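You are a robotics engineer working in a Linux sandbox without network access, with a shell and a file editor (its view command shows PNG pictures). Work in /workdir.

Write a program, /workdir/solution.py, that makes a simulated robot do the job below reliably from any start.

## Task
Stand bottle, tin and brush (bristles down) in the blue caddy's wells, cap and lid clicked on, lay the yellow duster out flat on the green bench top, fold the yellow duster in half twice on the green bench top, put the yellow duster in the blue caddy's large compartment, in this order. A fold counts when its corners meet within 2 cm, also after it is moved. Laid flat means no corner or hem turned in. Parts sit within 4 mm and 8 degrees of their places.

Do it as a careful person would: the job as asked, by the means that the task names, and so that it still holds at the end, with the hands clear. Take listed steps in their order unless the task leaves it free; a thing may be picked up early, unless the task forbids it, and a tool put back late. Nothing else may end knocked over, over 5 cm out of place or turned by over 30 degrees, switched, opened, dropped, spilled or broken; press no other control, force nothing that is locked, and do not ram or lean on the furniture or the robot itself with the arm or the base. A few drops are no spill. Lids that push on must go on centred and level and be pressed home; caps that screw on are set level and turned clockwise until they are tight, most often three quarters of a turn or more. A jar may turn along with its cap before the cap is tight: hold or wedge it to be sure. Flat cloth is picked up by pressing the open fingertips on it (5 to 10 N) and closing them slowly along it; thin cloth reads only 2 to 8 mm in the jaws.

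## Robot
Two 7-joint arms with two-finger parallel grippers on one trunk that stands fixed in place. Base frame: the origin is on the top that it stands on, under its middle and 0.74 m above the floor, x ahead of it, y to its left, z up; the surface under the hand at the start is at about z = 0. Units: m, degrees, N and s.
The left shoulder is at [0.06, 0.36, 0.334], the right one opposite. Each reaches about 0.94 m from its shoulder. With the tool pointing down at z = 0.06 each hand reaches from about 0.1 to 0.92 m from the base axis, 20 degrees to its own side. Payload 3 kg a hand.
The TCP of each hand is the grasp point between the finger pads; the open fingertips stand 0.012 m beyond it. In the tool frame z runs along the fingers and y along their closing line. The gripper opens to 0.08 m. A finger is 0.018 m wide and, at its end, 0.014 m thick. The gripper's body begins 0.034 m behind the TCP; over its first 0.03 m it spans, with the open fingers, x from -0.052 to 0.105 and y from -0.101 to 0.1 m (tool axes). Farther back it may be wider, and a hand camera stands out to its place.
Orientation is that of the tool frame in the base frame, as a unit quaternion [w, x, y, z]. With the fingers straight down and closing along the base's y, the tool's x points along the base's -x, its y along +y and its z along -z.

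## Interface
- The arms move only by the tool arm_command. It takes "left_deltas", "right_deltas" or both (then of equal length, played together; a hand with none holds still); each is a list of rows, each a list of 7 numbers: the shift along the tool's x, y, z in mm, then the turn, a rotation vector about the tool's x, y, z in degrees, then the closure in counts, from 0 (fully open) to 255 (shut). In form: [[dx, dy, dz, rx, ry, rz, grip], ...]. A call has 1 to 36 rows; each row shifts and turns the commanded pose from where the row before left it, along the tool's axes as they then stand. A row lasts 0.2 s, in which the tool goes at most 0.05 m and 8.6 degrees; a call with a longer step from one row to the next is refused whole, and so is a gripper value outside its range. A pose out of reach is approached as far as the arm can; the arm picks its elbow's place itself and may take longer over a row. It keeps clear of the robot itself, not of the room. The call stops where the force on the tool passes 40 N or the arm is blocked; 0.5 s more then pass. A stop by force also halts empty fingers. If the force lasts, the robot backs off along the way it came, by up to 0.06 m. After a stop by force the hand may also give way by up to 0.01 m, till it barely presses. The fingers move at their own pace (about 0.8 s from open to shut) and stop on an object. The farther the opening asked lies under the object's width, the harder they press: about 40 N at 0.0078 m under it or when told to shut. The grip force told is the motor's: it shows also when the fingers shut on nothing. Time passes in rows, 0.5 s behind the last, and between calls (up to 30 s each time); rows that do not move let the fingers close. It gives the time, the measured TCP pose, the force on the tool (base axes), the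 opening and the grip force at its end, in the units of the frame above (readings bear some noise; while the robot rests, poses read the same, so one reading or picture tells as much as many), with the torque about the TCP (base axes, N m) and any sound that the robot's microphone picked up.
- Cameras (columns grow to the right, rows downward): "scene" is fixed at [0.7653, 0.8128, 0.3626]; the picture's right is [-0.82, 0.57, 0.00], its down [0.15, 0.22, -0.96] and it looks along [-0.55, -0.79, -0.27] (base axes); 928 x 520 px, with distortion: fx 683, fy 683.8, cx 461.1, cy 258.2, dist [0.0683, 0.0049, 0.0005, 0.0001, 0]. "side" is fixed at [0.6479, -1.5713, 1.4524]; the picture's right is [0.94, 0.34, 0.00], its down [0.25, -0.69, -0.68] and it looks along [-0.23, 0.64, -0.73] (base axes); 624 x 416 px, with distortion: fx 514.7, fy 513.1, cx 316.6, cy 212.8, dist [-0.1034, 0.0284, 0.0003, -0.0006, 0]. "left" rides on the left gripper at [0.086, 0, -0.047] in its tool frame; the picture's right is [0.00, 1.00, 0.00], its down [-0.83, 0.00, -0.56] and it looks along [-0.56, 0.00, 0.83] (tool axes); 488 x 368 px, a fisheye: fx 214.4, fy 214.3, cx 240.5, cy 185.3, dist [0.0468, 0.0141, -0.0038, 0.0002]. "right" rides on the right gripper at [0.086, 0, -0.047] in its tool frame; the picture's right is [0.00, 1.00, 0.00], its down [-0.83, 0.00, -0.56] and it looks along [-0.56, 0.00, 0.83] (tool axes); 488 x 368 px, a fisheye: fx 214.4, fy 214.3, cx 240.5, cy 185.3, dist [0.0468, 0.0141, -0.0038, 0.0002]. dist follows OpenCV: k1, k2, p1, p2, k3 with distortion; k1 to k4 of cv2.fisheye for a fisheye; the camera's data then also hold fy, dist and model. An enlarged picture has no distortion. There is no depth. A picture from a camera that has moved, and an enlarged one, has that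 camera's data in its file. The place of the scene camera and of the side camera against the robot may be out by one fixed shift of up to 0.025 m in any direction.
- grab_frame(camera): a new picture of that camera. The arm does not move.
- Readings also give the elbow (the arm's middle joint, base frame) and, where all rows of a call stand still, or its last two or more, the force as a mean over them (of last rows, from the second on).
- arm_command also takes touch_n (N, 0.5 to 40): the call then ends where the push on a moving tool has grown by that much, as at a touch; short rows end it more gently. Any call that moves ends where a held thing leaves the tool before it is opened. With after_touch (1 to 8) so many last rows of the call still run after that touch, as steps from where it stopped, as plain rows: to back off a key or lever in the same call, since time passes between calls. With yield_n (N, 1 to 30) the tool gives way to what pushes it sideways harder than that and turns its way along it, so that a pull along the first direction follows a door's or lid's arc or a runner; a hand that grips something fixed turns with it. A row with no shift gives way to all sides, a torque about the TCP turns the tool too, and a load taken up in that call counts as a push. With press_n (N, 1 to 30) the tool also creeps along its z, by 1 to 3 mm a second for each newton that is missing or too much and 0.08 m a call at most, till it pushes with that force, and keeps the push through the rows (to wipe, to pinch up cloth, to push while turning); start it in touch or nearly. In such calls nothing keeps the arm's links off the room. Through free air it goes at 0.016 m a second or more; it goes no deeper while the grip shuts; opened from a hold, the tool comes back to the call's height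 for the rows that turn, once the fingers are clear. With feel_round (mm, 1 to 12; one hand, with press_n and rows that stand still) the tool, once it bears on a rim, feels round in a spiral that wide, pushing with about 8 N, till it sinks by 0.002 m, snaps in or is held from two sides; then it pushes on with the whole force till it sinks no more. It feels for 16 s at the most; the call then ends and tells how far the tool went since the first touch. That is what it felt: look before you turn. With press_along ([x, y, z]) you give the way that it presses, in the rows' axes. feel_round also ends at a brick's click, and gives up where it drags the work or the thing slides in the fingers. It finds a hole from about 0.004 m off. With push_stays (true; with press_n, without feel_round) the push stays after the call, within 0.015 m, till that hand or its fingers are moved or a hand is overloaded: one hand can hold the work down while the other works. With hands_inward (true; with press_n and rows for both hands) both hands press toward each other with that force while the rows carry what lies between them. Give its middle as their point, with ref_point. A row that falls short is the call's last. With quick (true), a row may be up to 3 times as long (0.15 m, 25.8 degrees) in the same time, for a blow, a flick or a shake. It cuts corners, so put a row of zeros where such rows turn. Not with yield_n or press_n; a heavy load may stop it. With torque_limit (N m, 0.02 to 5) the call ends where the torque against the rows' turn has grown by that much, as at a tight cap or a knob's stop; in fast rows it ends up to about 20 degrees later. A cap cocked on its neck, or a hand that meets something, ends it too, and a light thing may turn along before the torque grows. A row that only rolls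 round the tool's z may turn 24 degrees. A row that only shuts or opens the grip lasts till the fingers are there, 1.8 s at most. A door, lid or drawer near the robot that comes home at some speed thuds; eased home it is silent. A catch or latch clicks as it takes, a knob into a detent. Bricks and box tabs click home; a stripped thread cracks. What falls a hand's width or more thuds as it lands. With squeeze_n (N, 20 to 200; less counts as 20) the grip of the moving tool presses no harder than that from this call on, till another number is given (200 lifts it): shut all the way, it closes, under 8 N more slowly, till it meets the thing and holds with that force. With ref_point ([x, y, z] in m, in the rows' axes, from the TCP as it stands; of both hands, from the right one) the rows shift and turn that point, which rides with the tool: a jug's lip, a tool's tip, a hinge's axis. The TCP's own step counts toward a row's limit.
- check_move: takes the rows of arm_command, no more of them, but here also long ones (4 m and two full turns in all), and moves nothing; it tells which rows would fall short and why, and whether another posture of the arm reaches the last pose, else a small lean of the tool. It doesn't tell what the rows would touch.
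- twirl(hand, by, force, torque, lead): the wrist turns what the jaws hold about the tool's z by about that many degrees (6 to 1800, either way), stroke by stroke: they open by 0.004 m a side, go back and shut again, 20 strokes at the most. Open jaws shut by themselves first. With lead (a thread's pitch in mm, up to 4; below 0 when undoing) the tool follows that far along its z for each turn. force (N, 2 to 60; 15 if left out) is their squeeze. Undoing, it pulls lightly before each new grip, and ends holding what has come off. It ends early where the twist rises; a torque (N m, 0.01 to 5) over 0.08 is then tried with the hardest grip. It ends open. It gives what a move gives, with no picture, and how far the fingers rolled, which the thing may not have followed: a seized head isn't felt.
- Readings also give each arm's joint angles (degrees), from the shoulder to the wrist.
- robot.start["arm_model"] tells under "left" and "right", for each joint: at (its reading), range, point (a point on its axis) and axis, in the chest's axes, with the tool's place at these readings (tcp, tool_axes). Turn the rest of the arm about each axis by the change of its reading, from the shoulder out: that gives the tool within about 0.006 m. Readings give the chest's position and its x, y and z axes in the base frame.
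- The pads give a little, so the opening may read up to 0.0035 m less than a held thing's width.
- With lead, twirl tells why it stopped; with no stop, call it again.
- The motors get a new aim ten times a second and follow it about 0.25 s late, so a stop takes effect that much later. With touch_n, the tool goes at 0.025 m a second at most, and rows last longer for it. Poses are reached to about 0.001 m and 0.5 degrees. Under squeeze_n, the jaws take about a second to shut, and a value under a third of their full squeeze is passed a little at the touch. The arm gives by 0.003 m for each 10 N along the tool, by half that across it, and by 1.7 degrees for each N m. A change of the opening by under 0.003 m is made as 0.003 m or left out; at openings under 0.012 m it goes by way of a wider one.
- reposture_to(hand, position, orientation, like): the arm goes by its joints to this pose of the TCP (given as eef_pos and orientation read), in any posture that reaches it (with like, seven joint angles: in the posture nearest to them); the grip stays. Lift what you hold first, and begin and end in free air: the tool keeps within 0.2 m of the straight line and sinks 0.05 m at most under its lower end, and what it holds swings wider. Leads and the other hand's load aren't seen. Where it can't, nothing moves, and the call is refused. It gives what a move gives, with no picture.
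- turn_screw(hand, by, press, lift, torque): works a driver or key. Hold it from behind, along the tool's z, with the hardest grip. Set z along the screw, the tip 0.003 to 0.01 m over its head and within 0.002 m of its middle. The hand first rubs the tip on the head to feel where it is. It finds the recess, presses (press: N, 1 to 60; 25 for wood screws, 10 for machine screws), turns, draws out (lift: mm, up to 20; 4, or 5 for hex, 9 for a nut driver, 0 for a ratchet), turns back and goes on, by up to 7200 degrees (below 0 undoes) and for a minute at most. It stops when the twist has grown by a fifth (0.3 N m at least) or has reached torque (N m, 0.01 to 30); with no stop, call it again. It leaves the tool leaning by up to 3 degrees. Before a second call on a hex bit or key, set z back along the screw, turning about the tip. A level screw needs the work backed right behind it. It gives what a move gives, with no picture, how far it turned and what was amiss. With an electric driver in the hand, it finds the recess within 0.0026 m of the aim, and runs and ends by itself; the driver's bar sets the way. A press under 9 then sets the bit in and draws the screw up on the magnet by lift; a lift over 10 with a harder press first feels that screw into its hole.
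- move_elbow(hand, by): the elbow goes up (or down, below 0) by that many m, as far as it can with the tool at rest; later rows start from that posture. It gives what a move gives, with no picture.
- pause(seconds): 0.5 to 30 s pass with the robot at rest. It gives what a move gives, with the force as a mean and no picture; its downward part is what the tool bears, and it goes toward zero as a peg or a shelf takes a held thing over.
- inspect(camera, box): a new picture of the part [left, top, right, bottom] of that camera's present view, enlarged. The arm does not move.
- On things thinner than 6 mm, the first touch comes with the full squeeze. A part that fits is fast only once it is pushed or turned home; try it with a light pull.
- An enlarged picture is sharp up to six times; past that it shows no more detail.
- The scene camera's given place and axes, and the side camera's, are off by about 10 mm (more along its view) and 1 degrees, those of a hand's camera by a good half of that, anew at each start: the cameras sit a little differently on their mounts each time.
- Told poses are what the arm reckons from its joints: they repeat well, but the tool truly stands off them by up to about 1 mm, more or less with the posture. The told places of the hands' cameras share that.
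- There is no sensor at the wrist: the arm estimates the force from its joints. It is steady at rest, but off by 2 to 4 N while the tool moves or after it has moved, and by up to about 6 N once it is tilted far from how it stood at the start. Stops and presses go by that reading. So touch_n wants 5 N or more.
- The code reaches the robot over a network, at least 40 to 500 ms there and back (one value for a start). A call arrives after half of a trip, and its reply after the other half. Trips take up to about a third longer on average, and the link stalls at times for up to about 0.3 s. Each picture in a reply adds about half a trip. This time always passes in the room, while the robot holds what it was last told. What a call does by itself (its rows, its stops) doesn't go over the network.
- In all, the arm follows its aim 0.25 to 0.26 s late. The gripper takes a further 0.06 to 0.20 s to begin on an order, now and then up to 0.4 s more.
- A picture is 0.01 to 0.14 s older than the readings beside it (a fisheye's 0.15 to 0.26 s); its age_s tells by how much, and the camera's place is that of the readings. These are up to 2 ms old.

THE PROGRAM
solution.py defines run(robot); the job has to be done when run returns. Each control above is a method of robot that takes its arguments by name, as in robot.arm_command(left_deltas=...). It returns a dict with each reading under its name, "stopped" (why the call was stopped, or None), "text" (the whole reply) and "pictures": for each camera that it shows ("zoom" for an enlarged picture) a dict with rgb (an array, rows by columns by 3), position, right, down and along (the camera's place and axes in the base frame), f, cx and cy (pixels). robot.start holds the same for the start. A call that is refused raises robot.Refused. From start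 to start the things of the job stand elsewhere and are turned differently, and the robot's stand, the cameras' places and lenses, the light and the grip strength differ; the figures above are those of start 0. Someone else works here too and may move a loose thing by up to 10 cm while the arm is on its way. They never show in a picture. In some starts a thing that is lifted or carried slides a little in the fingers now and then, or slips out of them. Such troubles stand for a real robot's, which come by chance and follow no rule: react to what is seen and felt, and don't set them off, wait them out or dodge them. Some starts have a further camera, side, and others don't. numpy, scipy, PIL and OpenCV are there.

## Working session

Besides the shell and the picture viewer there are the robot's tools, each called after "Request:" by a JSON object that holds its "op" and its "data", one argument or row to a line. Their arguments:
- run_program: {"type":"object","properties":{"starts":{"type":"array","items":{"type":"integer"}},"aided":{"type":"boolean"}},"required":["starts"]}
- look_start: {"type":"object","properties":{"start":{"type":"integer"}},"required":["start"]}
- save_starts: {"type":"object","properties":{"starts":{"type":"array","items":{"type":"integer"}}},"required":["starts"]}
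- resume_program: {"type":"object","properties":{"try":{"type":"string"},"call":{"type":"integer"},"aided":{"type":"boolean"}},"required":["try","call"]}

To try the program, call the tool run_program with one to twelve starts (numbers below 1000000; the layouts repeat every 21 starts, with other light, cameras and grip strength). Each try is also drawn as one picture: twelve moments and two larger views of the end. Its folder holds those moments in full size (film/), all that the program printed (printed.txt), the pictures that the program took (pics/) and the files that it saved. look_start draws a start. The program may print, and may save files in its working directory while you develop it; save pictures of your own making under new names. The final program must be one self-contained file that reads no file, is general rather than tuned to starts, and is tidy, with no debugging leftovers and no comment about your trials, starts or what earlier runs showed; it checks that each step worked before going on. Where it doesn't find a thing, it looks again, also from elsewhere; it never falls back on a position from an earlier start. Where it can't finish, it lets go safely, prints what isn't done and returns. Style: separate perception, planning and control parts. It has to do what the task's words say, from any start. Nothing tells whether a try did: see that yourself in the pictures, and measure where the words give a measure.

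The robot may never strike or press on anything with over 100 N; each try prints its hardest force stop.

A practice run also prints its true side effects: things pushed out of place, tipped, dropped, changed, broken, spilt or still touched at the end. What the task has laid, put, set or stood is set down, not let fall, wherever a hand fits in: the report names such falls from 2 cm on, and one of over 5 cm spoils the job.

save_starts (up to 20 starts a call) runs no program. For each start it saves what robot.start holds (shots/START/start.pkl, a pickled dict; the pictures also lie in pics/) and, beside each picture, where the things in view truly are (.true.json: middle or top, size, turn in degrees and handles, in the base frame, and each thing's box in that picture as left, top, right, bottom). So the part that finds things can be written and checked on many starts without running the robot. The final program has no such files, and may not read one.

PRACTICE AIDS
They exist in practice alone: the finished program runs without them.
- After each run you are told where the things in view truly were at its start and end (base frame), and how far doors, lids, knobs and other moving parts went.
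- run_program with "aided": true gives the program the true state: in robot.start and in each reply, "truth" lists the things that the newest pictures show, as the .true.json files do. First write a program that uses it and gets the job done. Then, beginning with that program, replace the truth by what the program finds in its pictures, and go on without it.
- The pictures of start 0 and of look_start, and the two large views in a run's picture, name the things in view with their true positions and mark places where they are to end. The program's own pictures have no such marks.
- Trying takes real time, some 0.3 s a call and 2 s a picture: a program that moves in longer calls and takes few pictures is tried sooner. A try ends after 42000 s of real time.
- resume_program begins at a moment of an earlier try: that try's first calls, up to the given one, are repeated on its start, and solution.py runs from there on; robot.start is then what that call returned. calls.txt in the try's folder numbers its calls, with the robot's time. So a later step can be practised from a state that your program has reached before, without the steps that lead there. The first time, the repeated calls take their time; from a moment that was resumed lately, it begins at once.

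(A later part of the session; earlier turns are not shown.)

```bash
cd /workdir && cat src/c_plan.py
```

```text
# ======================================================================================
# Planning
# ======================================================================================

def underside(x, y, z, step=0.006):
    """Points that fill a level rectangle."""
    xs, ys = (np.linspace(*span, int((span[1] - span[0]) / step) + 2) for span in (x, y))
    return np.array([(a, b, z) for a in xs for b in ys])


HAND_BODY = np.vstack([underside((-0.026, 0.026), (-0.101, 0.101), -0.036),
                       underside((-0.033, 0.033), (-0.101, 0.101), -0.075, 0.02),
                       underside((-0.052, -0.026), (-0.02, 0.02), -0.034),
                       underside((-0.052, -0.05), (-0.02, 0.02), -0.07),
                       underside((0.072, 0.105), (-0.014, 0.014), -0.036),
                       underside((-0.05, 0.05), (-0.05, 0.05), -0.13, 0.025)])
FINGER = np.vstack([underside((-0.009, 0.009), (0.0, 0.014), 0.012), underside((-0.011, 0.011), (0.014, 0.026), -0.02)])


def hand_points(pose):
    finger = FINGER + [0, pose.gap / 2, 0]
    return pose.point + np.vstack([HAND_BODY, finger, finger * [1, -1, 1]]) @ pose.axes.T


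class Relief:
    """A height map of the things on the bench, each grown sideways by a margin."""
    CELL = 0.002
    CORNER = np.array([BENCH[0] - 0.2, BENCH[2] - 0.2])

    def __init__(self, solids, margin):
        self.heights = np.zeros((600, 800), np.float32)
        levels = [(z, points[points[:, 2] > z - 0.002]) for points in solids for z in np.unique(points[:, 2].round(3))]
        for z, points in sorted(levels, key=lambda level: level[0]):
            outline = cv2.convexHull(self.cells(points).astype(np.int32))
            cv2.fillConvexPoly(self.heights, outline, float(z))
            cv2.polylines(self.heights, [outline], True, float(z), int(2 * margin / self.CELL) + 1)

    def cells(self, points):
        return np.clip(np.round((points[:, :2] - self.CORNER) / self.CELL).astype(int), 0, (799, 599))

    def room(self, points):
        """By how much points could sink before one of them meets something."""
        column, row = self.cells(points).T
        return (points[:, 2] - self.heights[row, column]).min()


class Scene:
    """What was last seen on the bench."""

    def __init__(self, shoulders):
        self.shoulders, self.shoulder = shoulders, shoulders['right']
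        self.columns = [(point[:2], 0.07) for point in shoulders.values()] + [(np.zeros(2), 0.05)]
        self.caddy, self.duster, self.parts = None, None, {}

    def relief(self, margin, without=None, hollow=False):
        solids = [place.carry(PARTS[name].hull) for name, place in self.parts.items() if name != without]
        solids += [self.caddy.carry(piece) for piece in (CADDY_PIECES if hollow else [corners(*CADDY_HALF, CADDY_RIM)])]
        solids += [] if self.duster is None else [self.duster]
        return Relief(solids, margin)

    def camera_is_clear(self, pose):
        """Whether the hand's camera keeps off the arms' bases and the post between them."""
        camera = (pose.point + pose.axes @ (0.09, 0, -0.05))[:2]
        return all(length(camera - middle) > radius + 0.02 for middle, radius in self.columns)

    def crowding(self, point, hand):
        """By how much a hand is too near to the robot's own parts, or to the bench's edge."""
        gaps = [length(hand[::4, :2] - middle).min() - radius - 0.015 for middle, radius in self.columns]
        gaps += [length((point - self.shoulder)[:2]) - 0.31, 0.0 if on_bench(point, 0.05) else -0.05]
        return -sum(min(gap, 0.0) for gap in gaps)

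    def overreach(self, pose):
        """By how much a pose puts the right wrist too far from its shoulder."""
        return max(length(pose.point - 0.207 * pose.axes[:, 2] - self.shoulder) - 0.76, 0.0)

    def easy_yaw(self, point):
        """The middle of the right hand's range of yaw at a point."""
        return wrap(bearing(point - self.shoulder), 60) + 45


Hold = namedtuple('Hold', 'shift axes')     # a held part's frame in the hand's
PLAY = 0.016                                # by how much the jaws open wider than a part
RIGHTING = 45                               # the most that the hand leans to stand a part up


def hold_of(pose, place):
    return Hold((place.point - pose.point) @ pose.axes, pose.axes.T @ place.axes)


def held_points(name, hold, pose):
    return pose.point + (hold.shift + PARTS[name].hull @ hold.axes.T) @ pose.axes.T


def tip_drop(pitch):
    """How far the fingertips reach below the grasp point."""
    return 0.012 * np.cos(np.radians(pitch)) + 0.009 * abs(np.sin(np.radians(pitch)))


def grasp_of(name, place, yaw, pitch):
    """The pose, with about that yaw, that takes an upright part."""
    part = PARTS[name]
    yaw = wrap(place.yaw, yaw, 180) if name == 'brush' else yaw
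    return Pose(place.u, place.v, place.z + part.grip, yaw, pitch, 0, part.width + PLAY)


def grasps(name, scene):
    """Poses that take a part, the best first."""
    return filter(scene.camera_is_clear, (upright_grasps if scene.parts[name].upright else askew_grasps)(name, scene))


def upright_grasps(name, scene):
    """Poses that take an upright part without touching its neighbours, the easiest first."""
    place, relief = scene.parts[name], scene.relief(0.003, name)
    turns = (0, 90, -90) if name == 'brush' else (0, -25, 25, -55, 55, -85, 85, -115, -150)
    poses = dict.fromkeys(grasp_of(name, place, scene.easy_yaw(place.point) + turn_by, pitch)
                          for turn_by in turns for pitch in (-15, -21, 0, 15))
    return (pose for pose in poses if relief.room(hand_points(pose)) > 0.0)


def bite(name, line):
    """How jaws that close along a line, given in a part's own axes, meet the part: how far they
    are from square to it, its width between them, and the heights at which they can take it."""
    part, (x, y, z) = PARTS[name], np.abs(line)
    if name == 'brush':
        ways = [(x, 0.070, (0.025,)), (y, part.width, (0.025,)), (z, part.height, (0.017,))]
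    elif name == 'bottle':
        ways = [(np.hypot(x, y), part.width, (part.grip, 0.035))]
    else:
        ways = [(np.hypot(x, y), part.width, (0.7 * part.height, 0.3 * part.height)), (z, part.height, (part.height / 2,))]
    square, width, heights = max(ways)
    return np.degrees(np.arccos(min(square, 1.0))), width, heights


def askew_grasps(name, scene):
    """Poses that take a part however it leans or lies.  The best have the jaws square to it, as deep
    as the things around it let them go, and the hand leaning over its top, ready to stand it up."""
    place, easy = scene.parts[name], scene.easy_yaw(scene.parts[name].point)
    for_fingers, for_body = scene.relief(0.001, name, hollow=True), scene.relief(0.003, hollow=True)

    def options(yaw):
        for pitch, roll in product((-15, 0, 15, 30, RIGHTING), (0, -15, 15, -30, 30)):
            pose = Pose(0.0, 0.0, 0.0, yaw, pitch, roll)
            slant, width, heights = bite(name, pose.axes[:, 1] @ place.axes)
            if slant > (25 if width < 0.06 else 8):
                continue
            pose = pose.but(gap=width + PLAY)
            cost = slant / 3 + abs(roll) / 15 + abs(yaw - easy) / 90 + max(angle_between(-pose.axes[:, 2], place.up), 15) / 6
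            body, fingers = np.split(hand_points(pose), [len(HAND_BODY)])
            for height, aside, back in product(heights, (0.0, -0.005, 0.005), (0.0, 0.004, 0.008)):
                point = place.carry([0, 0, height]) + pose.axes @ (aside, 0, -back)
                room = min(for_body.room(body + point) - 0.002, for_fingers.room(fingers + point) - 0.001, 0.0)
                yield cost + 250 * (abs(aside) + back) + 0.3 * heights.index(height) - 3000 * room, pose.shifted(*point)

    best = (min(options(easy + turn_by), default=None) for turn_by in range(-150, 151, 10))
    return [pose for _, pose in sorted(filter(None, best))]


def setting_of(name, hold, target, *attitude):
    """The pose with this yaw, pitch and roll that rests a held part at a target, with the jaws shut."""
    pose = Pose(0.0, 0.0, 0.0, *attitude, 0.0)
    return pose.shifted(*(target.point - pose.axes @ hold.shift)[:2], target.z - held_points(name, hold, pose)[:, 2].min())


def body_points(pose):
    return pose.point + HAND_BODY @ pose.axes.T


def resting_lean(name, hold, target):
    """The hand's pitch and roll at which a part that is held askew, once let go, comes to rest
    as the target leans, or else standing, lying or upside down, whichever is first in reach."""
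    tilts = {lean: angle_between(Pose(0, 0, 0, 0, *lean).axes @ hold.axes[:, 2], UP)
             for lean in product(range(-RIGHTING, RIGHTING + 1, 3), (0, -30, 30))
             if body_points(setting_of(name, hold, target, 0, *lean))[:, 2].min() > 0.005}
    tipping = bearing((PARTS[name].height, PARTS[name].width))
    for goal, slack in ((0, 0.8 * tipping), (90, 0.6 * (90 - tipping)), (180, 0)) if target.upright else ((target.tilt, 0),):
        lean = min(tilts, key=lambda lean: abs(tilts[lean] - goal) + abs(lean[0]) / 30 + 0.7 * abs(lean[1]))
        if abs(tilts[lean] - goal) < slack:
            break
    return lean


def settings(name, scene, grasp, target):
    """Poses with room for the hand that set a part, taken at `grasp`, down at a target: two with the least turning,
    then the easiest for the arm.  A part that has to be laid down is laid so that the hand can stand it up next."""
    place, easy, relief = scene.parts[name], scene.easy_yaw(target.point), scene.relief(0.006, name, hollow=True)
    hold = hold_of(grasp, place)
    lean = (grasp.pitch, 0.0) if place.upright else resting_lean(name, hold, target)
    top = Pose(0, 0, 0, 0, *lean).axes @ hold.axes[:, 2]
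    if not target.upright:
        yaws = [wrap(target.yaw - bearing(top), easy)]
    elif name == 'brush' and place.upright:
        yaws = [wrap(grasp.yaw - place.yaw + target.yaw + flip, easy) for flip in (0, 180)]
    else:
        yaws = [grasp.yaw] + [wrap(target.yaw + yaw, easy) for yaw in range(0, 360, 15)]

    def cost(pose, liked):
        poses, turning = [pose], abs(pose.yaw - liked)
        if abs(top[2]) < 0.6:
            yaw = wrap(pose.yaw + bearing(top), easy)
            poses.append(Pose(*target.point[:2] + 0.7 * PARTS[name].height * heading(yaw), 0.025, yaw, RIGHTING))
            turning += 3 * max(abs(yaw - easy) - 70, 0)
        return turning + sum(5e3 * scene.overreach(each) + 1e5 * max(0.009 - relief.room(body_points(each)), 0.0)
                             for each in poses)

    options = [setting_of(name, hold, target, yaw, *lean) for yaw in yaws if abs(yaw - easy) < 140]
    return [pose for liked, count in ((grasp.yaw, 2), (easy, 1))
            for pose in sorted(options, key=lambda pose: cost(pose, liked))[:count]]


def carry_route(name, scene, hold, width, start, end):
    """The route that carries a part lowest over the bench while the arm keeps well off the robot."""
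    relief = scene.relief(0.012, name)
    relief.heights[relief.heights > 0] += 0.01
    side = np.cross(UP, unit((end.point - start.point) * [1, 1, 0]))
    share = np.linspace(0, 1, int(length(end.point - start.point) / 0.03) + 4)
    swerves = np.linspace(-0.18, 0.18, 25)
    bends = 6 * (swerves[:, None] - swerves) ** 2 + (np.abs(swerves[:, None] - swerves) > 0.035)
    totals, stations, choices = np.where(np.abs(swerves) < 1e-6, 0.0, 1e3), [], []
    for done in share:
        pose = Pose(0.0, 0.0, 0.0, *(np.interp(done, (0.2, 0.95), ends) for ends in zip(start[3:6], end[3:6])), 0.0)
        hand = hand_points(pose.but(gap=width))
        load = np.vstack([hand, held_points(name, hold, pose)])
        points = (start.point + done * (end.point - start.point) + np.outer(swerves, side)) * [1, 1, 0]
        needs = np.array([0.014 - relief.room(load + point) for point in points])
        costs = needs + [4 * scene.crowding(point, hand + point) for point in points]
        stations.append([pose.but(u=u, v=v, z=z) for (u, v, _), z in zip(points, needs)])
        choices.append((totals + bends).argmin(axis=1))
        totals = costs + ((totals + bends).min(axis=1) if done else totals)
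    lane, route = len(swerves) // 2, []
    for station, choice in zip(stations[::-1], choices[::-1]):
        route.insert(0, station[lane])
        lane = choice[lane]
    needs = np.array([pose.z for pose in route])
    needs[[0, -1]] = np.maximum(needs[[0, -1]], (start.z, end.z))
    apart = np.abs(np.arange(len(needs))[:, None] - np.arange(len(needs)))
    heights = (needs - 0.015 * np.maximum(apart - 1, 0)).max(axis=1)
    return [pose.but(z=z) for pose, z in zip(route, heights)] + [end]


def thumb_on(name, seat, setting):
    """The pose that rests the shut fingertips on the middle of a seated part."""
    tip = setting.axes @ (-0.009 * np.sign(setting.pitch), 0, 0.012)
    return setting.shifted(*seat.carry([0, 0, PARTS[name].height]) - tip - setting.point)


def resting_places(name, scene, grasp, near):
    """Bare spots of the bench with room for the hand all round, the nearest first.  The lid can't
    stand on its edge, so half way through turning it over it is leant against the caddy's wall."""
    if name == 'lid' and 90 < angle_between(-grasp.axes[:, 2], scene.parts[name].up) < 145:
        return [Place(*scene.caddy.carry([-CADDY_HALF[0] - 0.014, COMPARTMENT[1], 0]), scene.caddy.yaw, 113)]
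    relief = scene.relief(0.004, name)
    spots = [np.array([u, v, 0.0]) for u in np.arange(0.1, 0.8, 0.03) for v in np.arange(-0.05, 0.38, 0.03)]
    free = [spot for spot in spots if length((spot - scene.shoulder)[:2]) > 0.33
            and all(length(spot[:2] - middle) > radius + 0.125 for middle, radius in scene.columns)
            and relief.room(spot + lathe((0.02, 0.001), (0.06, 0.001), (0.1, 0.001), (0.125, 0.03))) > 0]
    return [Place(*spot, scene.caddy.yaw) for spot in sorted(free, key=lambda spot: length(spot - near))[:30:10]]


# ---- the duster

# A way to lay held cloth down.  end: where the hands' middle ends;  way: the bearing that they lead it along
# profile: from the hang on, how far short of the end they are, and how high;  lean: how far the fingers point back
# pitches: each hand's, which keep the forearms apart
Lay = namedtuple('Lay', 'end way profile lean pitches')

WHOLE = ((0.29, 0.33), (0.28, 0.285), (0.235, 0.225), (0.10, 0.08), (0.037, 0.025), (0.0, 0.0165))
HALVED = ((0.245, 0.17), (0.235, 0.156), (0.165, 0.137), (0.115, 0.124),
          (0.08, 0.104), (0.045, 0.07), (0.02, 0.035), (0.0, 0.027))
Lays = namedtuple('Lays', 'spot spreads fold')
TOWARD_LEFT = heading(135)
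INSET = 0.013

# Openings of the jaws that hold so many layers of the duster lightly.
FOUR_LAYERS, EIGHT_LAYERS = 0.0035, 0.009
# The second fold: how much of the strip's end the jaws gather, and the arc (share of the way, height) that they take.
GATHER = 0.036
ARC = ((0.02, 0.03), (0.11, 0.06), (0.29, 0.095), (0.5, 0.112), (0.72, 0.095), (0.9, 0.055), (1.0, 0.025))
# Stowing: how far short of its end the hand is, how high, and how far its fingers point ahead.  Pointing ahead
# keeps the bend at the jaws as it was in the pinch, so that the top layer is not drawn out.
OVER_WALL = ((0.25, 0.05, 30), (0.19, 0.066, 33), (0.11, 0.064, 29), (0.05, 0.054, 22), (0.0, 0.042, 16), (0.0, 0.032, -5))


def plan_lays(caddy):
    """Where the duster is laid at each step: on clear bench beside the caddy, in both hands' reach."""
    spot = np.array([np.clip(caddy.carry(corners(*CADDY_HALF, 0))[:, 0].min() - 0.175, 0.25, 0.335), 0.26])
    crease = np.array([spot[0] - 0.015, np.clip(caddy.carry([*COMPARTMENT, 0])[1] + 0.05, 0.32, 0.385)])
    spreads = {way: Lay(spot + 0.135 * heading(way), way, WHOLE, 0, {'left': 0, 'right': -5}) for way in (90, -90)}
    return Lays(spot, spreads, Lay(crease, 90, HALVED, 25, {'left': 0, 'right': 0}))


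def wrist_bend(pose, shoulder):
    """About how far the wrist is bent at a pose on the bench.  A straight wrist misreads forces."""
    away, lean = (pose.point - shoulder)[:2], np.degrees(pose.axes[:2, 2])
    return np.hypot(max(112 * (length(away) - 0.35) - 1.4 * lean @ unit(away), 0), lean @ left_of(unit(away)))


def hands_are_clear(poses):
    return len(poses) < 2 or cKDTree(hand_points(poses['left'])).query(hand_points(poses['right']))[0].min() > 0.010


def share_out(scene, *poses, hands=('right', 'left')):
    """Gives each pose to the hand on its side, leaning so that the wrists are bent and the hands keep apart,
    with the fingertips just off the cloth.  None if the hands would meet each other or the caddy."""
    leans = []
    for hand, pose in zip(hands, sorted(poses, key=lambda pose: pose.point[:2] @ TOWARD_LEFT)):
        yaw = wrap(pose.yaw, 135 if hand == 'right' else -45)
        relief = scene.relief(0.003, hollow=in_caddy(pose.point, scene.caddy, -0.04))
        options = [pose.but(z=pose.z + tip_drop(pitch), yaw=yaw, pitch=pitch) for pitch in (0, 5, -5, 10, -10, 15, -15)]
        leans.append([(abs(option.pitch - 1) + 4 * max(0, 15 - wrist_bend(option, scene.shoulders[hand])), option)
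                      for option in options if relief.room(hand_points(option)) > 0])
    choices = sorted(product(*leans), key=lambda choice: sum(cost for cost, _ in choice))
    return next(filter(hands_are_clear, (dict(zip(hands, [pose for _, pose in choice])) for choice in choices)), None)


def pinch_at(point, facing, gap, z=0.004):
    """A pinch whose jaws close across the direction that the back of the hand faces."""
    return Pose(point[0], point[1], z, bearing(facing), 0.0, 0.0, gap)


def tip_pinch(tip, toward, straight):
    """A narrow tip is taken across its width; a corner by the hem that leads toward the other hand,
    and a little way along it where that hem runs straight from hand to hand."""
    if tip.angle < 60:
        inward = unit(tip.legs.sum(axis=0))
        return pinch_at(tip.point + 0.015 * inward, inward, 0.06)
    hem, other = sorted(tip.legs, key=lambda leg: -leg @ toward)
    hem, inset = (unit(toward), 0.04) if straight else (hem, INSET)
    inward = left_of(hem) * np.sign(left_of(hem) @ other)
    return pinch_at(tip.point + inset * hem + 0.012 * inward, hem, 0.05)


def is_doubled(quad):
    """Whether the duster lies about in half, with no whole hem sticking out far enough to be taken alone."""
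    long, short = quad.sides[0::2] / DUSTER_SIDE, quad.sides[1::2] / DUSTER_SIDE
    return quad.dent < 0.035 and long.min() > 0.85 and 0.35 < short.min() < 0.57


def opening_grips(scene, crease):
    """Pinches that take the top layer a little inside a crease.  Hung from them, the lower layer hangs longer."""
    along = unit(crease[1] - crease[0])
    return share_out(scene, *(pinch_at(end + 0.035 * facing + 0.045 * left_of(along), facing, 0.04)
                              for end, facing in zip(crease, (along, -along))))


def spreading_grips(scene, outline, led):
    """Pinches to hang the duster from, each with the spacing for the hang and the way to lead it: first those that
    open a fold, then the two ends of a straight hem, then two tips that stick out of the heap, and last any one part
    that sticks out.  What trailed when the duster was last led along the bench is likelier a hem than a crease."""
    middle, quad, way, options = middle_of(outline), fit_quad(outline), -90 if led[1] > 0 else 90, []
    if in_caddy(np.append(middle, 0), scene.caddy):
        yield share_out(scene, pinch_at(middle, heading(scene.caddy.yaw + 90), 0.05, 0.012)), 0.0, way
    elif is_doubled(quad):
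        yield opening_grips(scene, side_toward(quad, -way)), None, -way
    for a, b in combinations(find_tips(outline), 2):
        span, lead = b.point - a.point, 150 * ((a.point + b.point) / 2 - middle) @ led
        in_line = min((a.legs @ unit(span)).max(), -(b.legs @ unit(span)).min()) > 0.95
        flaw = abs(a.angle - 90) + abs(b.angle - 90)
        if in_line and flaw < 30 and 0.85 < length(span) / DUSTER_SIDE < 1.05:
            options.append((flaw + lead + 0.4 * abs(wrap(bearing(span), 0, 180)), a, b, None))
        elif 0.1 < length(span) < 1.05 * DUSTER_SIDE:
            cost = sum(500 - 1000 * length(tip.point - middle) + 2 * max(0, tip.angle - 92) for tip in (a, b))
            options.append((cost + lead, a, b, 0.25))
    for _, a, b, spacing in sorted(options, key=lambda option: option[0]):
        pinches = [tip_pinch(tip, other.point - tip.point, spacing is None) for tip, other in ((a, b), (b, a))]
        yield share_out(scene, *pinches), spacing, way
    for point in (outline[np.argmax(length(outline - middle))], outline[np.argmax(outline[:, 0])]):
        inward = unit(middle - point)
        yield share_out(scene, pinch_at(point + 0.02 * inward, inward, 0.06)), 0.0, way


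def is_spread(quad):
    """Whether the duster lies open, though a hem may stand up or a corner be turned in."""
    return quad.sides.min() > 0.84 * DUSTER_SIDE and quad.dent < 0.02


def is_flat(quad, slack=0.0):
    return quad.sides.min() > 0.953 * DUSTER_SIDE - slack and quad.dent < 0.008 + slack


def lies_handy(quad, spot):
    """Whether the duster lies near a spot and about square to the bench."""
    return length(quad.corners.mean(axis=0) - spot) < 0.08 and abs(bearing(quad.corners[1] - quad.corners[0])) < 15


def is_folded(quad, times, slack=0.0):
    """Whether the outline is that of the duster folded in half so many times, with no layer sticking out."""
    shares = np.array([1.0 if times == 1 else 0.5, 0.5] * 2)
    excess = quad.sides - shares * DUSTER_SIDE
    return quad.dent < 0.015 + slack and excess.min() > -0.02 - slack and (excess - slack < (0.014, 0.007) * 2).all()


def in_compartment(outline, caddy):
    """Whether the duster is inside the compartment, and off the wall that it was drawn over."""
    inside = (outline - caddy.point[:2]) @ caddy.axes[:2, :2] - COMPARTMENT
    return ((np.abs(inside).max(axis=0) < np.add(COMPARTMENT_HALF, 0.005)).all()
            and inside[:, 0].min() > 0.005 - COMPARTMENT_HALF[0])


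def skew(quad):
    """By how much the first diagonal is longer than the second."""
    return length(quad.corners[2] - quad.corners[0]) - length(quad.corners[3] - quad.corners[1])


def corner_strokes(scene, quad, strokes):
    """For each hand, where its shut fingertips rest on one of the given corners, and that corner's stroke."""
    plan = {}
    for corner, stroke in strokes.items():
        outward = unit(quad.corners[corner] - quad.corners[corner - 2])
        hand, point = 'left' if outward[0] < 0 else 'right', quad.corners[corner] - 0.035 * outward
        away, pitch = point - scene.shoulders[hand][:2], 5 if hand == 'left' else 15
        plan[hand] = Pose(*point, 0.004 + tip_drop(pitch), bearing(away), pitch, 0, 0.0), stroke
    return plan


def smoothing_strokes(scene, quad, led):
    """Strokes that draw the duster away from the hem that it was led by, so that this hem unrolls."""
    room = BENCH[3] + 0.005 - quad.corners[:, 1].max() if led[1] < 0 else np.inf
    stroke = -led * min(0.018 + DUSTER_SIDE - quad.sides.min(), 0.06, max(room, 0.01))
    return corner_strokes(scene, quad, {corner: stroke for corner in np.argsort(quad.corners @ led)[:2]})


def squaring_strokes(scene, quad):
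    """Strokes that stretch the shorter diagonal."""
    stretch = 0.001 + 0.45 * abs(skew(quad))
    return corner_strokes(scene, quad, {corner: stretch * unit(quad.corners[corner] - quad.corners[corner - 2])
                                        for corner in ((1, 3) if skew(quad) > 0 else (0, 2))})


def crease_grips(scene, quad, way):
    """Pinches at the middles of two opposite hems, which hang the duster folded in half."""
    a, b = (np.mean(side_toward(quad, way + side), axis=0) for side in (-90, 90))
    along = unit(b - a)
    return share_out(scene, pinch_at(a + 0.021 * along, along, 0.037), pinch_at(b - 0.021 * along, -along, 0.037))


def edge_pinch(edge, inward, facing, depth, z):
    """A pinch with one finger on the cloth and the other, tilted down to the bench, just beside its edge."""
    gap = depth + 0.006
    pinch = pinch_at(edge + (depth - gap / 2) * inward, facing, gap, z)
    return pinch.but(roll=-2.7 * np.sign(left_of(facing) @ inward))


def strip_end(outline, ends, outward):
    """The two points of the once folded duster's end that lie just inside its hems and its crease,
    given about where the corners of that end are."""
    points = []
    for corner, side, inset in zip(ends, (-1, 1), (0.020, 0.014)):
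        near = outline[length(outline - corner) < max(0.04, 0.025 + length(outline - corner).min())]
        across = side * unit(ends[1] - ends[0])
        line = corner + (((near - corner) @ across).max() - inset) * across
        points.append(crossing(near, line, outward)[1])
    return np.array(points)


def end_grips(scene, outline, ends, along):
    """Pinches that gather both layers at the end of the once folded duster."""
    hems, crease = strip_end(outline, ends, -along)
    return share_out(scene, edge_pinch(hems, along, -left_of(along), GATHER, 0.006),
                     edge_pinch(crease, along, left_of(along), GATHER, 0.006))


def folding_paths(held, far_end):
    """The hands' arcs that bring the gathered end down on the far one.  It is led a little past,
    since the upper half falls back when the folded duster is drawn along."""
    across = unit(far_end[1] - far_end[0])
    span = (held['left'].point - held['right'].point)[:2]
    first = far_end[0] - (GATHER - 0.005) * left_of(across) - 0.004 * across
    goals, swing = {'right': first, 'left': first + length(span) * across}, bearing(across) - bearing(span)
    return {hand: [pose.shifted(*share * (goals[hand] - pose.point[:2])).but(
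                z=z, yaw=pose.yaw + share * swing, roll=(1 - share) * pose.roll) for share, z in ARC]
            for hand, pose in held.items()}


def ironing_path(pose, along):
    """From where a hand set the gathered end down: it opens to give the pleat room, then strokes and presses it flat."""
    opening = [pose.shifted(*gap / 2 * along).but(gap=gap) for gap in (0.015, 0.03, 0.045)]
    behind, on_end = (pose.shifted(*way * along).but(gap=0.0, z=tip_drop(pose.pitch)) for way in (-0.015, GATHER - 0.012))
    return [*opening, opening[-1].but(z=0.06), behind.but(z=0.06), behind.but(z=0.06), behind.shifted(dz=0.012),
            on_end.shifted(dz=0.011), *[on_end.shifted(dz=0.0025)] * 10, on_end.but(z=0.06)]


def bundle_grip(scene, outline, quad):
    """A pinch that gathers the twice folded duster's last crease, far from the loose corners, and the way that it sweeps."""
    hems, closed = side_toward(quad, 0)
    inward = left_of(unit(closed - hems))
    edge, _ = crossing(outline, closed - 0.034 * unit(closed - hems), inward)
    return share_out(scene, edge_pinch(edge, inward, closed - hems, 0.032, 0.009)), inward


def stowing_path(held, caddy):
    """Draws the folded duster over the caddy's wall, keeping its loose corners on the ground as long as may be."""
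    way, end = heading(caddy.yaw), caddy.carry([COMPARTMENT[0] + 0.064, COMPARTMENT[1] + 0.022, 0])[:2]
    to_go, yaw = (end - held.point[:2]) @ way, np.clip(held.yaw, caddy.yaw + 84, caddy.yaw + 92)
    rest = [Pose(*(end - short * way), z, yaw, 5, roll, held.gap)
            for short, z, roll in OVER_WALL if short < max(to_go - 0.01, 0.01)]
    first = held.shifted(*0.006 * way).but(z=0.026, roll=12)
    return [first, first.shifted(*(rest[0].point - first.point) / 3).but(z=0.034, roll=24), *rest]


def laying_paths(held, spacing, lay):
    """The hands' paths up to the hang, and from there down to where the cloth lies."""
    across = wrap(lay.way + 90, 135, 180)
    points = np.array([held[hand].point[:2] for hand in held])
    span = held['left'].point - held['right'].point if len(held) == 2 else np.zeros(2)
    before = np.array([*points.mean(axis=0), wrap(bearing(span), 135), length(span[:2])])
    after = np.array([*(lay.end - lay.profile[0][0] * heading(lay.way)), across,
                      before[3] + 0.003 if spacing is None else spacing])
    up, down = {}, {}
    for hand, pose in held.items():
        side, yaw = (0.5, across - 180) if hand == 'left' else (-0.5, across)
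        pitch, roll = lay.pitches[hand], lay.lean * np.sin(np.radians(lay.way - yaw))
        first = pitch if spacing is None and lay.profile is WHOLE else pose.pitch
        up[hand] = [pose.but(z=0.06 if lay.profile is WHOLE else 0.13, pitch=first)]
        for done in (0.25, 0.5, 0.75, 1.0):
            u, v, angle, apart = before + done * (after - before)
            up[hand].append(Pose(*(np.array([u, v]) + side * apart * heading(angle)),
                                 np.interp(done, (0, 0.5), (up[hand][0].z, lay.profile[0][1])),
                                 pose.yaw + done * (yaw - pose.yaw),
                                 *[np.interp(done, (0.25, 1), ends) for ends in ((first, pitch), (0, roll))], 0.0))
        down[hand] = [up[hand][-1].shifted(*(lay.profile[0][0] - short) * heading(lay.way)).but(z=z)
                      for short, z in lay.profile[1:]]
    return up, down
```

Request:
{"op": "save_starts", "data": {
  "starts": [108,105]
}}

```text
shots/108: start.pkl, pics/000_scene.true.json, pics/000_right.true.json, pics/000_left.true.json, pics/000_side.true.json
shots/105: start.pkl, pics/000_scene.true.json, pics/000_right.true.json, pics/000_left.true.json, pics/000_side.true.json
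```

```bash
cd /workdir && cat src/f_fold.py src/d_control.py src/g_run.py
```

```text
class Folder:
    """Lays the duster out, folds it twice and puts it in the caddy."""
    ASIDE = Pose(0.10, 0.54, 0.22, -35)

    def __init__(self, station):
        self.station, self.arms, self.eye, self.scene = station, station.arms, station.eye, station.scene
        self.scene.duster = None
        self.picture, self.outline, self.led = None, None, np.zeros(2)

    @property
    def lays(self):
        return plan_lays(self.scene.caddy)

    # ---- looking

    def stand_back(self, near):
        """Takes the left hand aside and the right hand's camera over a point."""
        low = {hand: pose.shifted(*-0.03 * heading(pose.yaw)).but(z=0.16)
               for hand, pose in self.held(HANDS).items() if pose.z < 0.11}
        if low:
            self.arms.move(low, FAST)
        if length(self.arms.pose('left').point - self.ASIDE.point) > 0.01:
            self.arms.swing_out('left', self.ASIDE, 10)
        self.station.travel(self.eye.over(*near, 0.40, min(135, self.scene.easy_yaw(np.append(near, 0)))))

    def look(self, z=0.002, near=None):
        """Sights the duster from above.  Returns the four sides that fit it best."""
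        if near is None:
            near = self.lays.spot if self.outline is None else middle_of(self.outline)
        for attempt in range(3):
            self.stand_back(near)
            overview = self.eye.look()
            self.station.update_caddy(overview)
            pictures = chain([overview], self.station.lookouts())
            self.outline = next((outline for outline in (duster_outline(picture, z) for picture in pictures)
                                 if outline is not None), None)
            if self.outline is None:
                break
            middle = middle_of(self.outline)
            if length(middle - near) < 0.10 or attempt == 2:
                self.picture = self.eye.zoom(np.append(middle, z), length(self.outline - middle).max() + 0.015)
                close = duster_outline(self.picture, z)
                self.outline = self.outline if close is None else close
                return fit_quad(self.outline)
            near = middle
        raise Stuck('the duster was not found')

    # ---- the moves that the steps are made of

    def approach(self, grips):
        """Brings the hands over their grips, each from its own side.  The upper arms stay untwisted, in which
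        posture forces are read best, unless the left elbow has to swing out to make room."""
        apart = length(grips['left'].point - grips['right'].point) if len(grips) == 2 else np.inf
        return all(self.arms.swing_out(hand, grips[hand].shifted(*-0.04 * heading(grips[hand].yaw)).but(z=0.14), elbow)
                   for hand, elbow in (('right', 0), ('left', np.interp(apart, (0.2, 0.24), (45, 5)))) if hand in grips
                   ) and self.arms.move({hand: grip.but(z=0.06) for hand, grip in grips.items()}, BRISK, rest=2)

    def take(self, grips, force=7, sweep=(0.0, 0.0), holds=(0.0,)):
        """Pinches the duster, if it still lies where it was seen; where that fails the hands are drawn clear again."""
        ready = grips is not None and self.approach(grips) and not duster_is_gone(self.eye.look(), self.outline)
        for _ in range(3 if ready else 0):
            if self.arms.move(grips, GENTLE) and self.arms.gather(list(grips), force, sweep):
                return self.arms.clamp(list(grips), sweep, holds) or self.let_go(list(grips))
            self.let_go(list(grips))
        return False

    def held(self, hands):
        return {hand: self.arms.pose(hand) for hand in hands}

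    def let_go(self, hands):
        """Opens the jaws a little and draws the hands back along their fingers."""
        poses = {hand: self.arms.pose(hand).but(gap=max(self.arms.gap(hand), 0.034)) for hand in hands}
        self.arms.move({hand: [pose, pose.shifted(*-0.045 * pose.axes[:, 2])] for hand, pose in poses.items()}, GENTLE)
        return False

    def lay_down(self, hands, spacing, lay):
        """Hangs the held cloth, lays it along the bench and lets go.  False if it slipped on the way."""
        up, down = laying_paths(self.held(hands), spacing, lay)
        rising, sinking = (BRISK, STEADY) if lay.profile is WHOLE else (STEADY, GENTLE)
        whole = self.arms.carry(up, rising, rest=2) and (self.arms.carry(down, sinking) or all(
            length(self.arms.pose(hand).point - path[-1].point) < 0.03 for hand, path in down.items()))
        if not whole:
            self.set_down(hands)
        whole = whole and self.arms.bear(hands)
        self.let_go(hands)
        self.led = heading(lay.way)
        return whole

    def set_down(self, hands):
        """Leans the hands apart and lowers whatever they still hold, drawing it out across the middle of the work space."""
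        poses = {hand: pose.but(pitch=-10) for hand, pose in self.held(hands).items()}
        middle, spot = np.mean([pose.point for pose in poses.values()], axis=0), self.lays.spot
        shift = spot + (0, min(0.4 * middle[2], 0.12) * np.sign(spot[1] - middle[1])) - middle[:2]
        self.arms.move({hand: [pose, pose.shifted(*shift).but(z=0.03)] for hand, pose in poses.items()}, STEADY)

    def slide(self, strokes):
        """Presses shut fingertips on the cloth and shifts each by its stroke."""
        paths = {}
        if self.approach({hand: tip for hand, (tip, _) in strokes.items()}):
            for hand, (tip, stroke) in strokes.items():
                drawn = [tip.shifted(*share * stroke, -0.0042) for share in (0, 0, 0.25, 0.5, 0.75, 1, 1)]
                landing = [tip.shifted(dz=dz) for dz in (0.006, 0.002, 0.0, -0.0015, -0.003)]
                paths[hand] = [*landing, *drawn, drawn[-1].but(z=0.04)]
            self.arms.move(paths, STEADY)

    # ---- the steps

    def spread(self, misses):
        """Hangs the duster up and lays it down, once a short lift shows that it is held; after misses, by other places."""
        options = [option for option in spreading_grips(self.scene, self.outline, self.led) if option[0]]
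        if not options:
            raise Stuck('the hands find no room to take the duster')
        grips, spacing, way = options[misses // 2 % len(options)]
        if not self.take(grips):
            return False
        if not self.arms.carry({hand: pose.shifted(dz=0.012) for hand, pose in self.held(grips).items()}, GENTLE, rest=3):
            return self.let_go(list(grips))
        return self.lay_down(list(grips), spacing, self.lays.spreads[way])

    def lay_out(self):
        """Spreads the duster till it lies flat and square.  Returns its sides."""
        misses, strokes = 0, 1
        for _ in range(18):
            quad = self.look()
            handy = lies_handy(quad, self.lays.spot)
            if handy and strokes == 0 and is_spread(quad):
                self.slide(smoothing_strokes(self.scene, quad, self.led))
                strokes += 1
            elif handy and is_flat(quad) and (abs(skew(quad)) < 0.008 or strokes > 2):
                return quad
            elif handy and is_flat(quad, 0.003) and strokes < 3:
                self.slide(squaring_strokes(self.scene, quad))
                strokes += 1
            elif self.spread(misses):
                misses, strokes = 0, 0
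            else:
                misses += 1
        raise Stuck('the duster could not be laid flat')

    def fold_once(self, quad):
        """Lifts the duster by the middles of two hems, so that it hangs in half, and lays it down."""
        return self.take(crease_grips(self.scene, quad, self.lays.fold.way)) and self.lay_down(HANDS, None, self.lays.fold)

    def fold_again(self):
        """Carries one end of the once folded duster over to the other."""
        for _ in range(3):
            quad = self.look(0.004)
            if not is_folded(quad, 1):
                break
            near, far = np.array(side_toward(quad, 0)), np.array(side_toward(quad, 180)[::-1])
            along = unit((far - near).sum(axis=0))
            if not self.take(end_grips(self.scene, self.outline, near, along), 9, sweep=along, holds=(FOUR_LAYERS, 0.0)):
                continue
            held, far_end = self.held(HANDS), strip_end(self.outline, far, along)
            if not self.lift_end(held, folding_paths(held, far_end), along):
                continue
            outline = duster_outline(self.eye.zoom(np.append(far.mean(axis=0), 0.003), 0.11), 0.003)
            paths = folding_paths(held, far_end if outline is None else strip_end(outline, far, along))
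            whole = self.arms.carry({hand: path[-2:] for hand, path in paths.items()}, STEADY)
            self.arms.move({hand: ironing_path(pose, along) for hand, pose in self.held(HANDS).items()}, GENTLE)
            return whole
        return False

    def lift_end(self, held, paths, along):
        """Takes the gathered end most of the way over, or lays it back if a layer stays behind."""
        lifted = self.arms.carry({hand: path[:2] for hand, path in paths.items()}, GENTLE, rest=2)
        behind = paths['right'][1].point[:2] - 0.03 * along
        if lifted and not cloth_lies_at(self.eye.look(), behind, 0.012):
            if self.arms.carry({hand: path[2:-2] for hand, path in paths.items()}, STEADY, rest=2):
                return True
        self.arms.carry({hand: pose.shifted(*-0.01 * along).but(z=0.025) for hand, pose in held.items()}, GENTLE)
        self.arms.move({hand: ironing_path(pose, -along) for hand, pose in self.held(HANDS).items()}, GENTLE)
        return False

    def stow(self):
        """Draws the twice folded duster into the caddy by its last crease."""
        quad = self.look(0.009)
        for attempt in range(4):
            neat = is_folded(quad, 2) and stagger(self.picture, self.outline, quad) < CORNERS_MEET
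            if in_compartment(self.outline, self.scene.caddy):
                return neat
            if not (neat or attempt and is_folded(quad, 2, 0.01)):
                break
            grips, inward = bundle_grip(self.scene, self.outline, quad)
            if self.take(grips, 8, sweep=inward, holds=(EIGHT_LAYERS, FOUR_LAYERS)):
                self.arms.carry({'right': stowing_path(self.arms.pose('right'), self.scene.caddy)}, GENTLE)
                self.let_go(['right'])
                quad = self.look(0.012, self.scene.caddy.carry([*COMPARTMENT, 0])[:2])
            else:
                quad = self.look(0.009)
        return False

    def put_away(self):
        for _ in range(5):
            if self.fold_once(self.lay_out()) and self.fold_again() and self.stow():
                return
        raise Stuck('the duster could not be folded and put in the caddy')
# ======================================================================================
# Control
# ======================================================================================

ROW_TIME = 0.2
GATHERED = 0.015                                     # the jaws' opening once they have gathered cloth
Pace = namedtuple('Pace', 'speed spin quick')        # m/s, degrees/s, whether rows are quick ones
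FAST, BRISK = Pace(0.40, 90, True), Pace(0.23, 41, False)
STEADY, GENTLE, SLOW = Pace(0.14, 41, False), Pace(0.10, 30, False), Pace(0.025, 10, False)


class Arms:
    """Moves the hands through lists of poses and keeps the newest readings."""

    def __init__(self, robot):
        self.robot = robot
        self.state = robot.start
        self.model = robot.start['arm_model']
        self.chest = np.array(robot.start['chest position'])
        self.aim = {hand: Pose(0, 0, 0, 45, gap=self.gap(hand)) for hand in HANDS}
        self.sounds = ''

    def gap(self, hand):
        return self.state[hand + '_finger_gap']

    def force(self, hand):
        return TO_BENCH @ self.state[hand + '_contact_force']

    def shoulder(self, hand):
        return TO_BENCH @ (self.chest + self.model[hand]['point'][0])

    def pose(self, hand):
        w, x, y, z = self.state[hand + '_orientation']
        axes = TO_BENCH @ Rotation.from_quat([x, y, z, w]).as_matrix() @ FINGERS_DOWN
        yaw, roll, pitch = Rotation.from_matrix(axes).as_euler('ZXY', degrees=True)
        aim = self.aim[hand]
        return Pose(*TO_BENCH @ self.state[hand + '_eef_pos'], wrap(yaw, aim.yaw), pitch, -roll, aim.gap)

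    def steps(self, paths, pace):
        """For each hand, its pose now and after each row on the way through its path.  The hands keep abreast."""
        paths = {hand: np.array([self.pose(hand), *(path if isinstance(path, list) else [path])])
                 for hand, path in paths.items()}
        spans = np.array([np.diff(path, axis=0) for path in paths.values()])
        times = np.maximum(length(spans[..., :3]) / pace.speed, np.abs(spans[..., 3:6]).sum(axis=-1) / pace.spin)
        counts = np.maximum(np.ceil(times.max(axis=0) / ROW_TIME - 1e-6), 1).astype(int)
        return {hand: [Pose(*path[0])] + [Pose(*values[:6], end[6]) for start, end, count in zip(path, path[1:], counts)
                                          for values in np.linspace(start, end, count + 1)[1:]]
                for hand, path in paths.items()}

    @staticmethod
    def rows(steps, first=0):
        """One call's worth of rows, from a step on."""
        def row(a, b):
            spin = Rotation.from_matrix(a.axes.T @ b.axes).as_rotvec(degrees=True)
            return np.round([*1000 * (b.point - a.point) @ a.axes, *spin, 255 * np.clip(1 - b.gap / 0.08, 0, 1)], 4).tolist()

        return {hand + '_deltas': list(map(row, poses[first:], poses[first + 1:first + 37])) for hand, poses in steps.items()}

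    def note(self, reply):
        self.state = reply
        self.sounds += str(reply.get('heard', ''))

    def move(self, paths, pace=BRISK, rest=0, **options):
        """Leads hands through poses and lets them rest for so many rows; False if they are stopped."""
        steps = {hand: poses + poses[-1:] * rest for hand, poses in self.steps(paths, pace).items()}
        self.aim.update({hand: poses[-1] for hand, poses in steps.items()})
        for first in range(0, max(map(len, steps.values())) - 1, 36):
            self.note(self.robot.arm_command(**self.rows(steps, first), **options, **({'quick': True} if pace.quick else {})))
            if self.state['stopped'] or any('out of reach' in key for key in self.state):
                return False
        return True

    def carry(self, paths, pace, rest=0):
        """Leads hands that hold cloth through poses.  Cloth that settles in the jaws is reported as lost,
        so they go on where they still bear on it.  False if it is gone or they are stopped."""
        steps = {hand: poses[1:] for hand, poses in self.steps(paths, pace).items()}
        while not self.move({hand: [pose.but(gap=self.aim[hand].gap) for pose in steps[hand]] for hand in steps}, pace, rest):
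            if 'left the tool' not in str(self.state['stopped']) or not self.keep_hold(steps):
                return False
            done = max(np.argmin([length(pose.point - self.pose(hand).point) for pose in steps[hand]]) for hand in steps) + 1
            steps = {hand: poses[done:] for hand, poses in steps.items()}
            if not all(steps.values()):
                break
        return self.keep_hold(steps)

    def keep_hold(self, hands):
        """Tightens light grips that have gone slack.  False if a hand has nothing left in it."""
        for gap in (FOUR_LAYERS, 0.0):
            slack = {hand: self.pose(hand).but(gap=gap) for hand in hands if not self.bear([hand]) and self.aim[hand].gap > gap}
            if slack:
                self.move(slack)
        return self.bear(hands)

    def can_move(self, paths):
        return 'fall short' not in self.robot.check_move(**self.rows(self.steps(paths, Pace(0.5, 100, True))))['text']

    def bear(self, hands):
        """Whether the jaws of all these hands are held apart by something."""
        return all(self.gap(hand) > 0.0009 and self.state[hand + '_grasp_force']
                   > (1.5 if self.gap(hand) > self.aim[hand].gap + 0.0009 else 8) for hand in hands)

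    def press(self, hand, force, rows, **options):
        """Presses straight down, however the hand leans."""
        pose = self.pose(hand)
        return self.move({hand: pose}, rest=rows - 1, press_n=force, press_along=(-UP @ pose.axes).tolist(), **options)

    def gather(self, hands, force, sweep=(0.0, 0.0)):
        """Presses the open fingertips on cloth and closes them along it; with `sweep`, one finger stays
        where it is while the other closes that way.  False if they are stopped before they are nearly shut."""
        poses = {hand: self.pose(hand).but(gap=self.gap(hand)) for hand in hands}
        count = int(max(pose.gap for pose in poses.values()) / 0.006) + 1
        paths = {hand: [pose] * 2 + [
            pose.but(gap=gap).shifted(*(pose.gap - gap) / 2 * np.array(sweep)).shifted(0.0003 * (i % 2))
            for i, gap in enumerate(np.linspace(pose.gap, GATHERED, count))] for hand, pose in poses.items()}
        return self.move(paths, press_n=force) or max(map(self.gap, hands)) < GATHERED + 0.005

    def clamp(self, hands, sweep=(0.0, 0.0), holds=(0.0,)):
        """Shuts the jaws on gathered cloth, to the first of the openings `holds` that bears on it,
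        since a harder grip squeezes inner layers out.  False if a hand got nothing."""
        loose = hands
        for before, gap in zip((GATHERED, *holds), holds):
            poses = {hand: self.pose(hand).but(gap=gap).shifted(*(before - gap) / 3 * np.array(sweep), 0.001) for hand in loose}
            if not self.move(poses) and not self.bear(loose):
                self.move({hand: self.pose(hand).shifted(dz=0.001) for hand in loose})
            loose = [hand for hand in hands if not self.bear([hand])]
            if not loose:
                return all(self.gap(hand) < GATHERED + 0.001 for hand in hands)
        return False

    def swing(self, hand, pose, joints):
        """Goes to a pose by the joints, into the posture nearest to the given one."""
        x, y, z, w = Rotation.from_matrix(TO_BENCH.T @ pose.axes).as_quat()
        try:
            self.note(self.robot.reposture_to(hand=hand, position=(pose.point @ TO_BENCH).tolist(),
                                              orientation=[w, x, y, z], like=[float(q) for q in joints]))
        except self.robot.Refused:
            return False
        self.aim[hand] = pose.but(gap=self.aim[hand].gap)
        return not self.state['stopped']

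    def swing_out(self, hand, pose, elbow=30):
        """Goes to a pose with the elbow swung outward, away from the post between the arms."""
        side = 1 if hand == 'right' else -1
        toward = bearing(pose.point - self.shoulder(hand))
        wrist = side * (toward - pose.yaw) + 0.4 * elbow
        return self.swing(hand, pose, [side * (toward - 45) - elbow, 20, elbow, 130, -0.7 * elbow, 40, wrist])


class Eye:
    """The right hand's camera."""

    def __init__(self, robot, arms):
        self.robot, self.arms = robot, arms
        self.mount, self.cast = np.zeros(6), np.zeros(2)
        self.lens = Picture(robot.start['pictures']['right'], self.mount)
        pose = arms.pose('right')
        self.offset, self.attitude = (self.lens.origin - pose.point) @ pose.axes, pose.axes.T @ self.lens.axes

    def over(self, u, v, z, yaw, pitch=20.0):
        """The hand's pose that puts the camera at a point."""
        return Pose(*(np.array([u, v, z]) - Pose(0, 0, 0, yaw, pitch).axes @ self.offset), yaw, pitch)

    def look(self):
        return Picture(self.robot.grab_frame(camera='right')['pictures']['right'], self.mount, self.cast)

    def zoom(self, point, radius):
        """An enlarged picture of a ball about a point."""
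        pose = self.arms.pose('right')
        self.lens.told_origin, self.lens.told_axes = pose.point + pose.axes @ self.offset, pose.axes @ self.attitude
        self.lens.remount(self.mount)
        size = np.array(self.lens.rgb.shape[1::-1])
        half = np.clip(np.arctan(radius / length(point - self.lens.origin)) * self.lens.focal[0], 30, 150)
        middle = np.clip(self.lens.project(np.array(point)), half, size - half)
        box = [int(x) for x in (*(middle - half), *(middle + half))]
        return Picture(self.robot.inspect(camera='right', box=box)['pictures']['zoom'], self.mount, self.cast)




def run(robot):
    station = Station(robot)
    undone = [f'put the {name} in its place' for name in PARTS] + ['lay out, fold and stow the duster']
    try:
        station.get_ready()
        packer = Packer(station)
        for name in PARTS:
            packer.pack(name)
            del undone[0]
        Folder(station).put_away()
    except Exception as reason:
        station.clear_hands()
        print(f'Stopped, since {reason}. Not done: {"; ".join(undone)}.')
```

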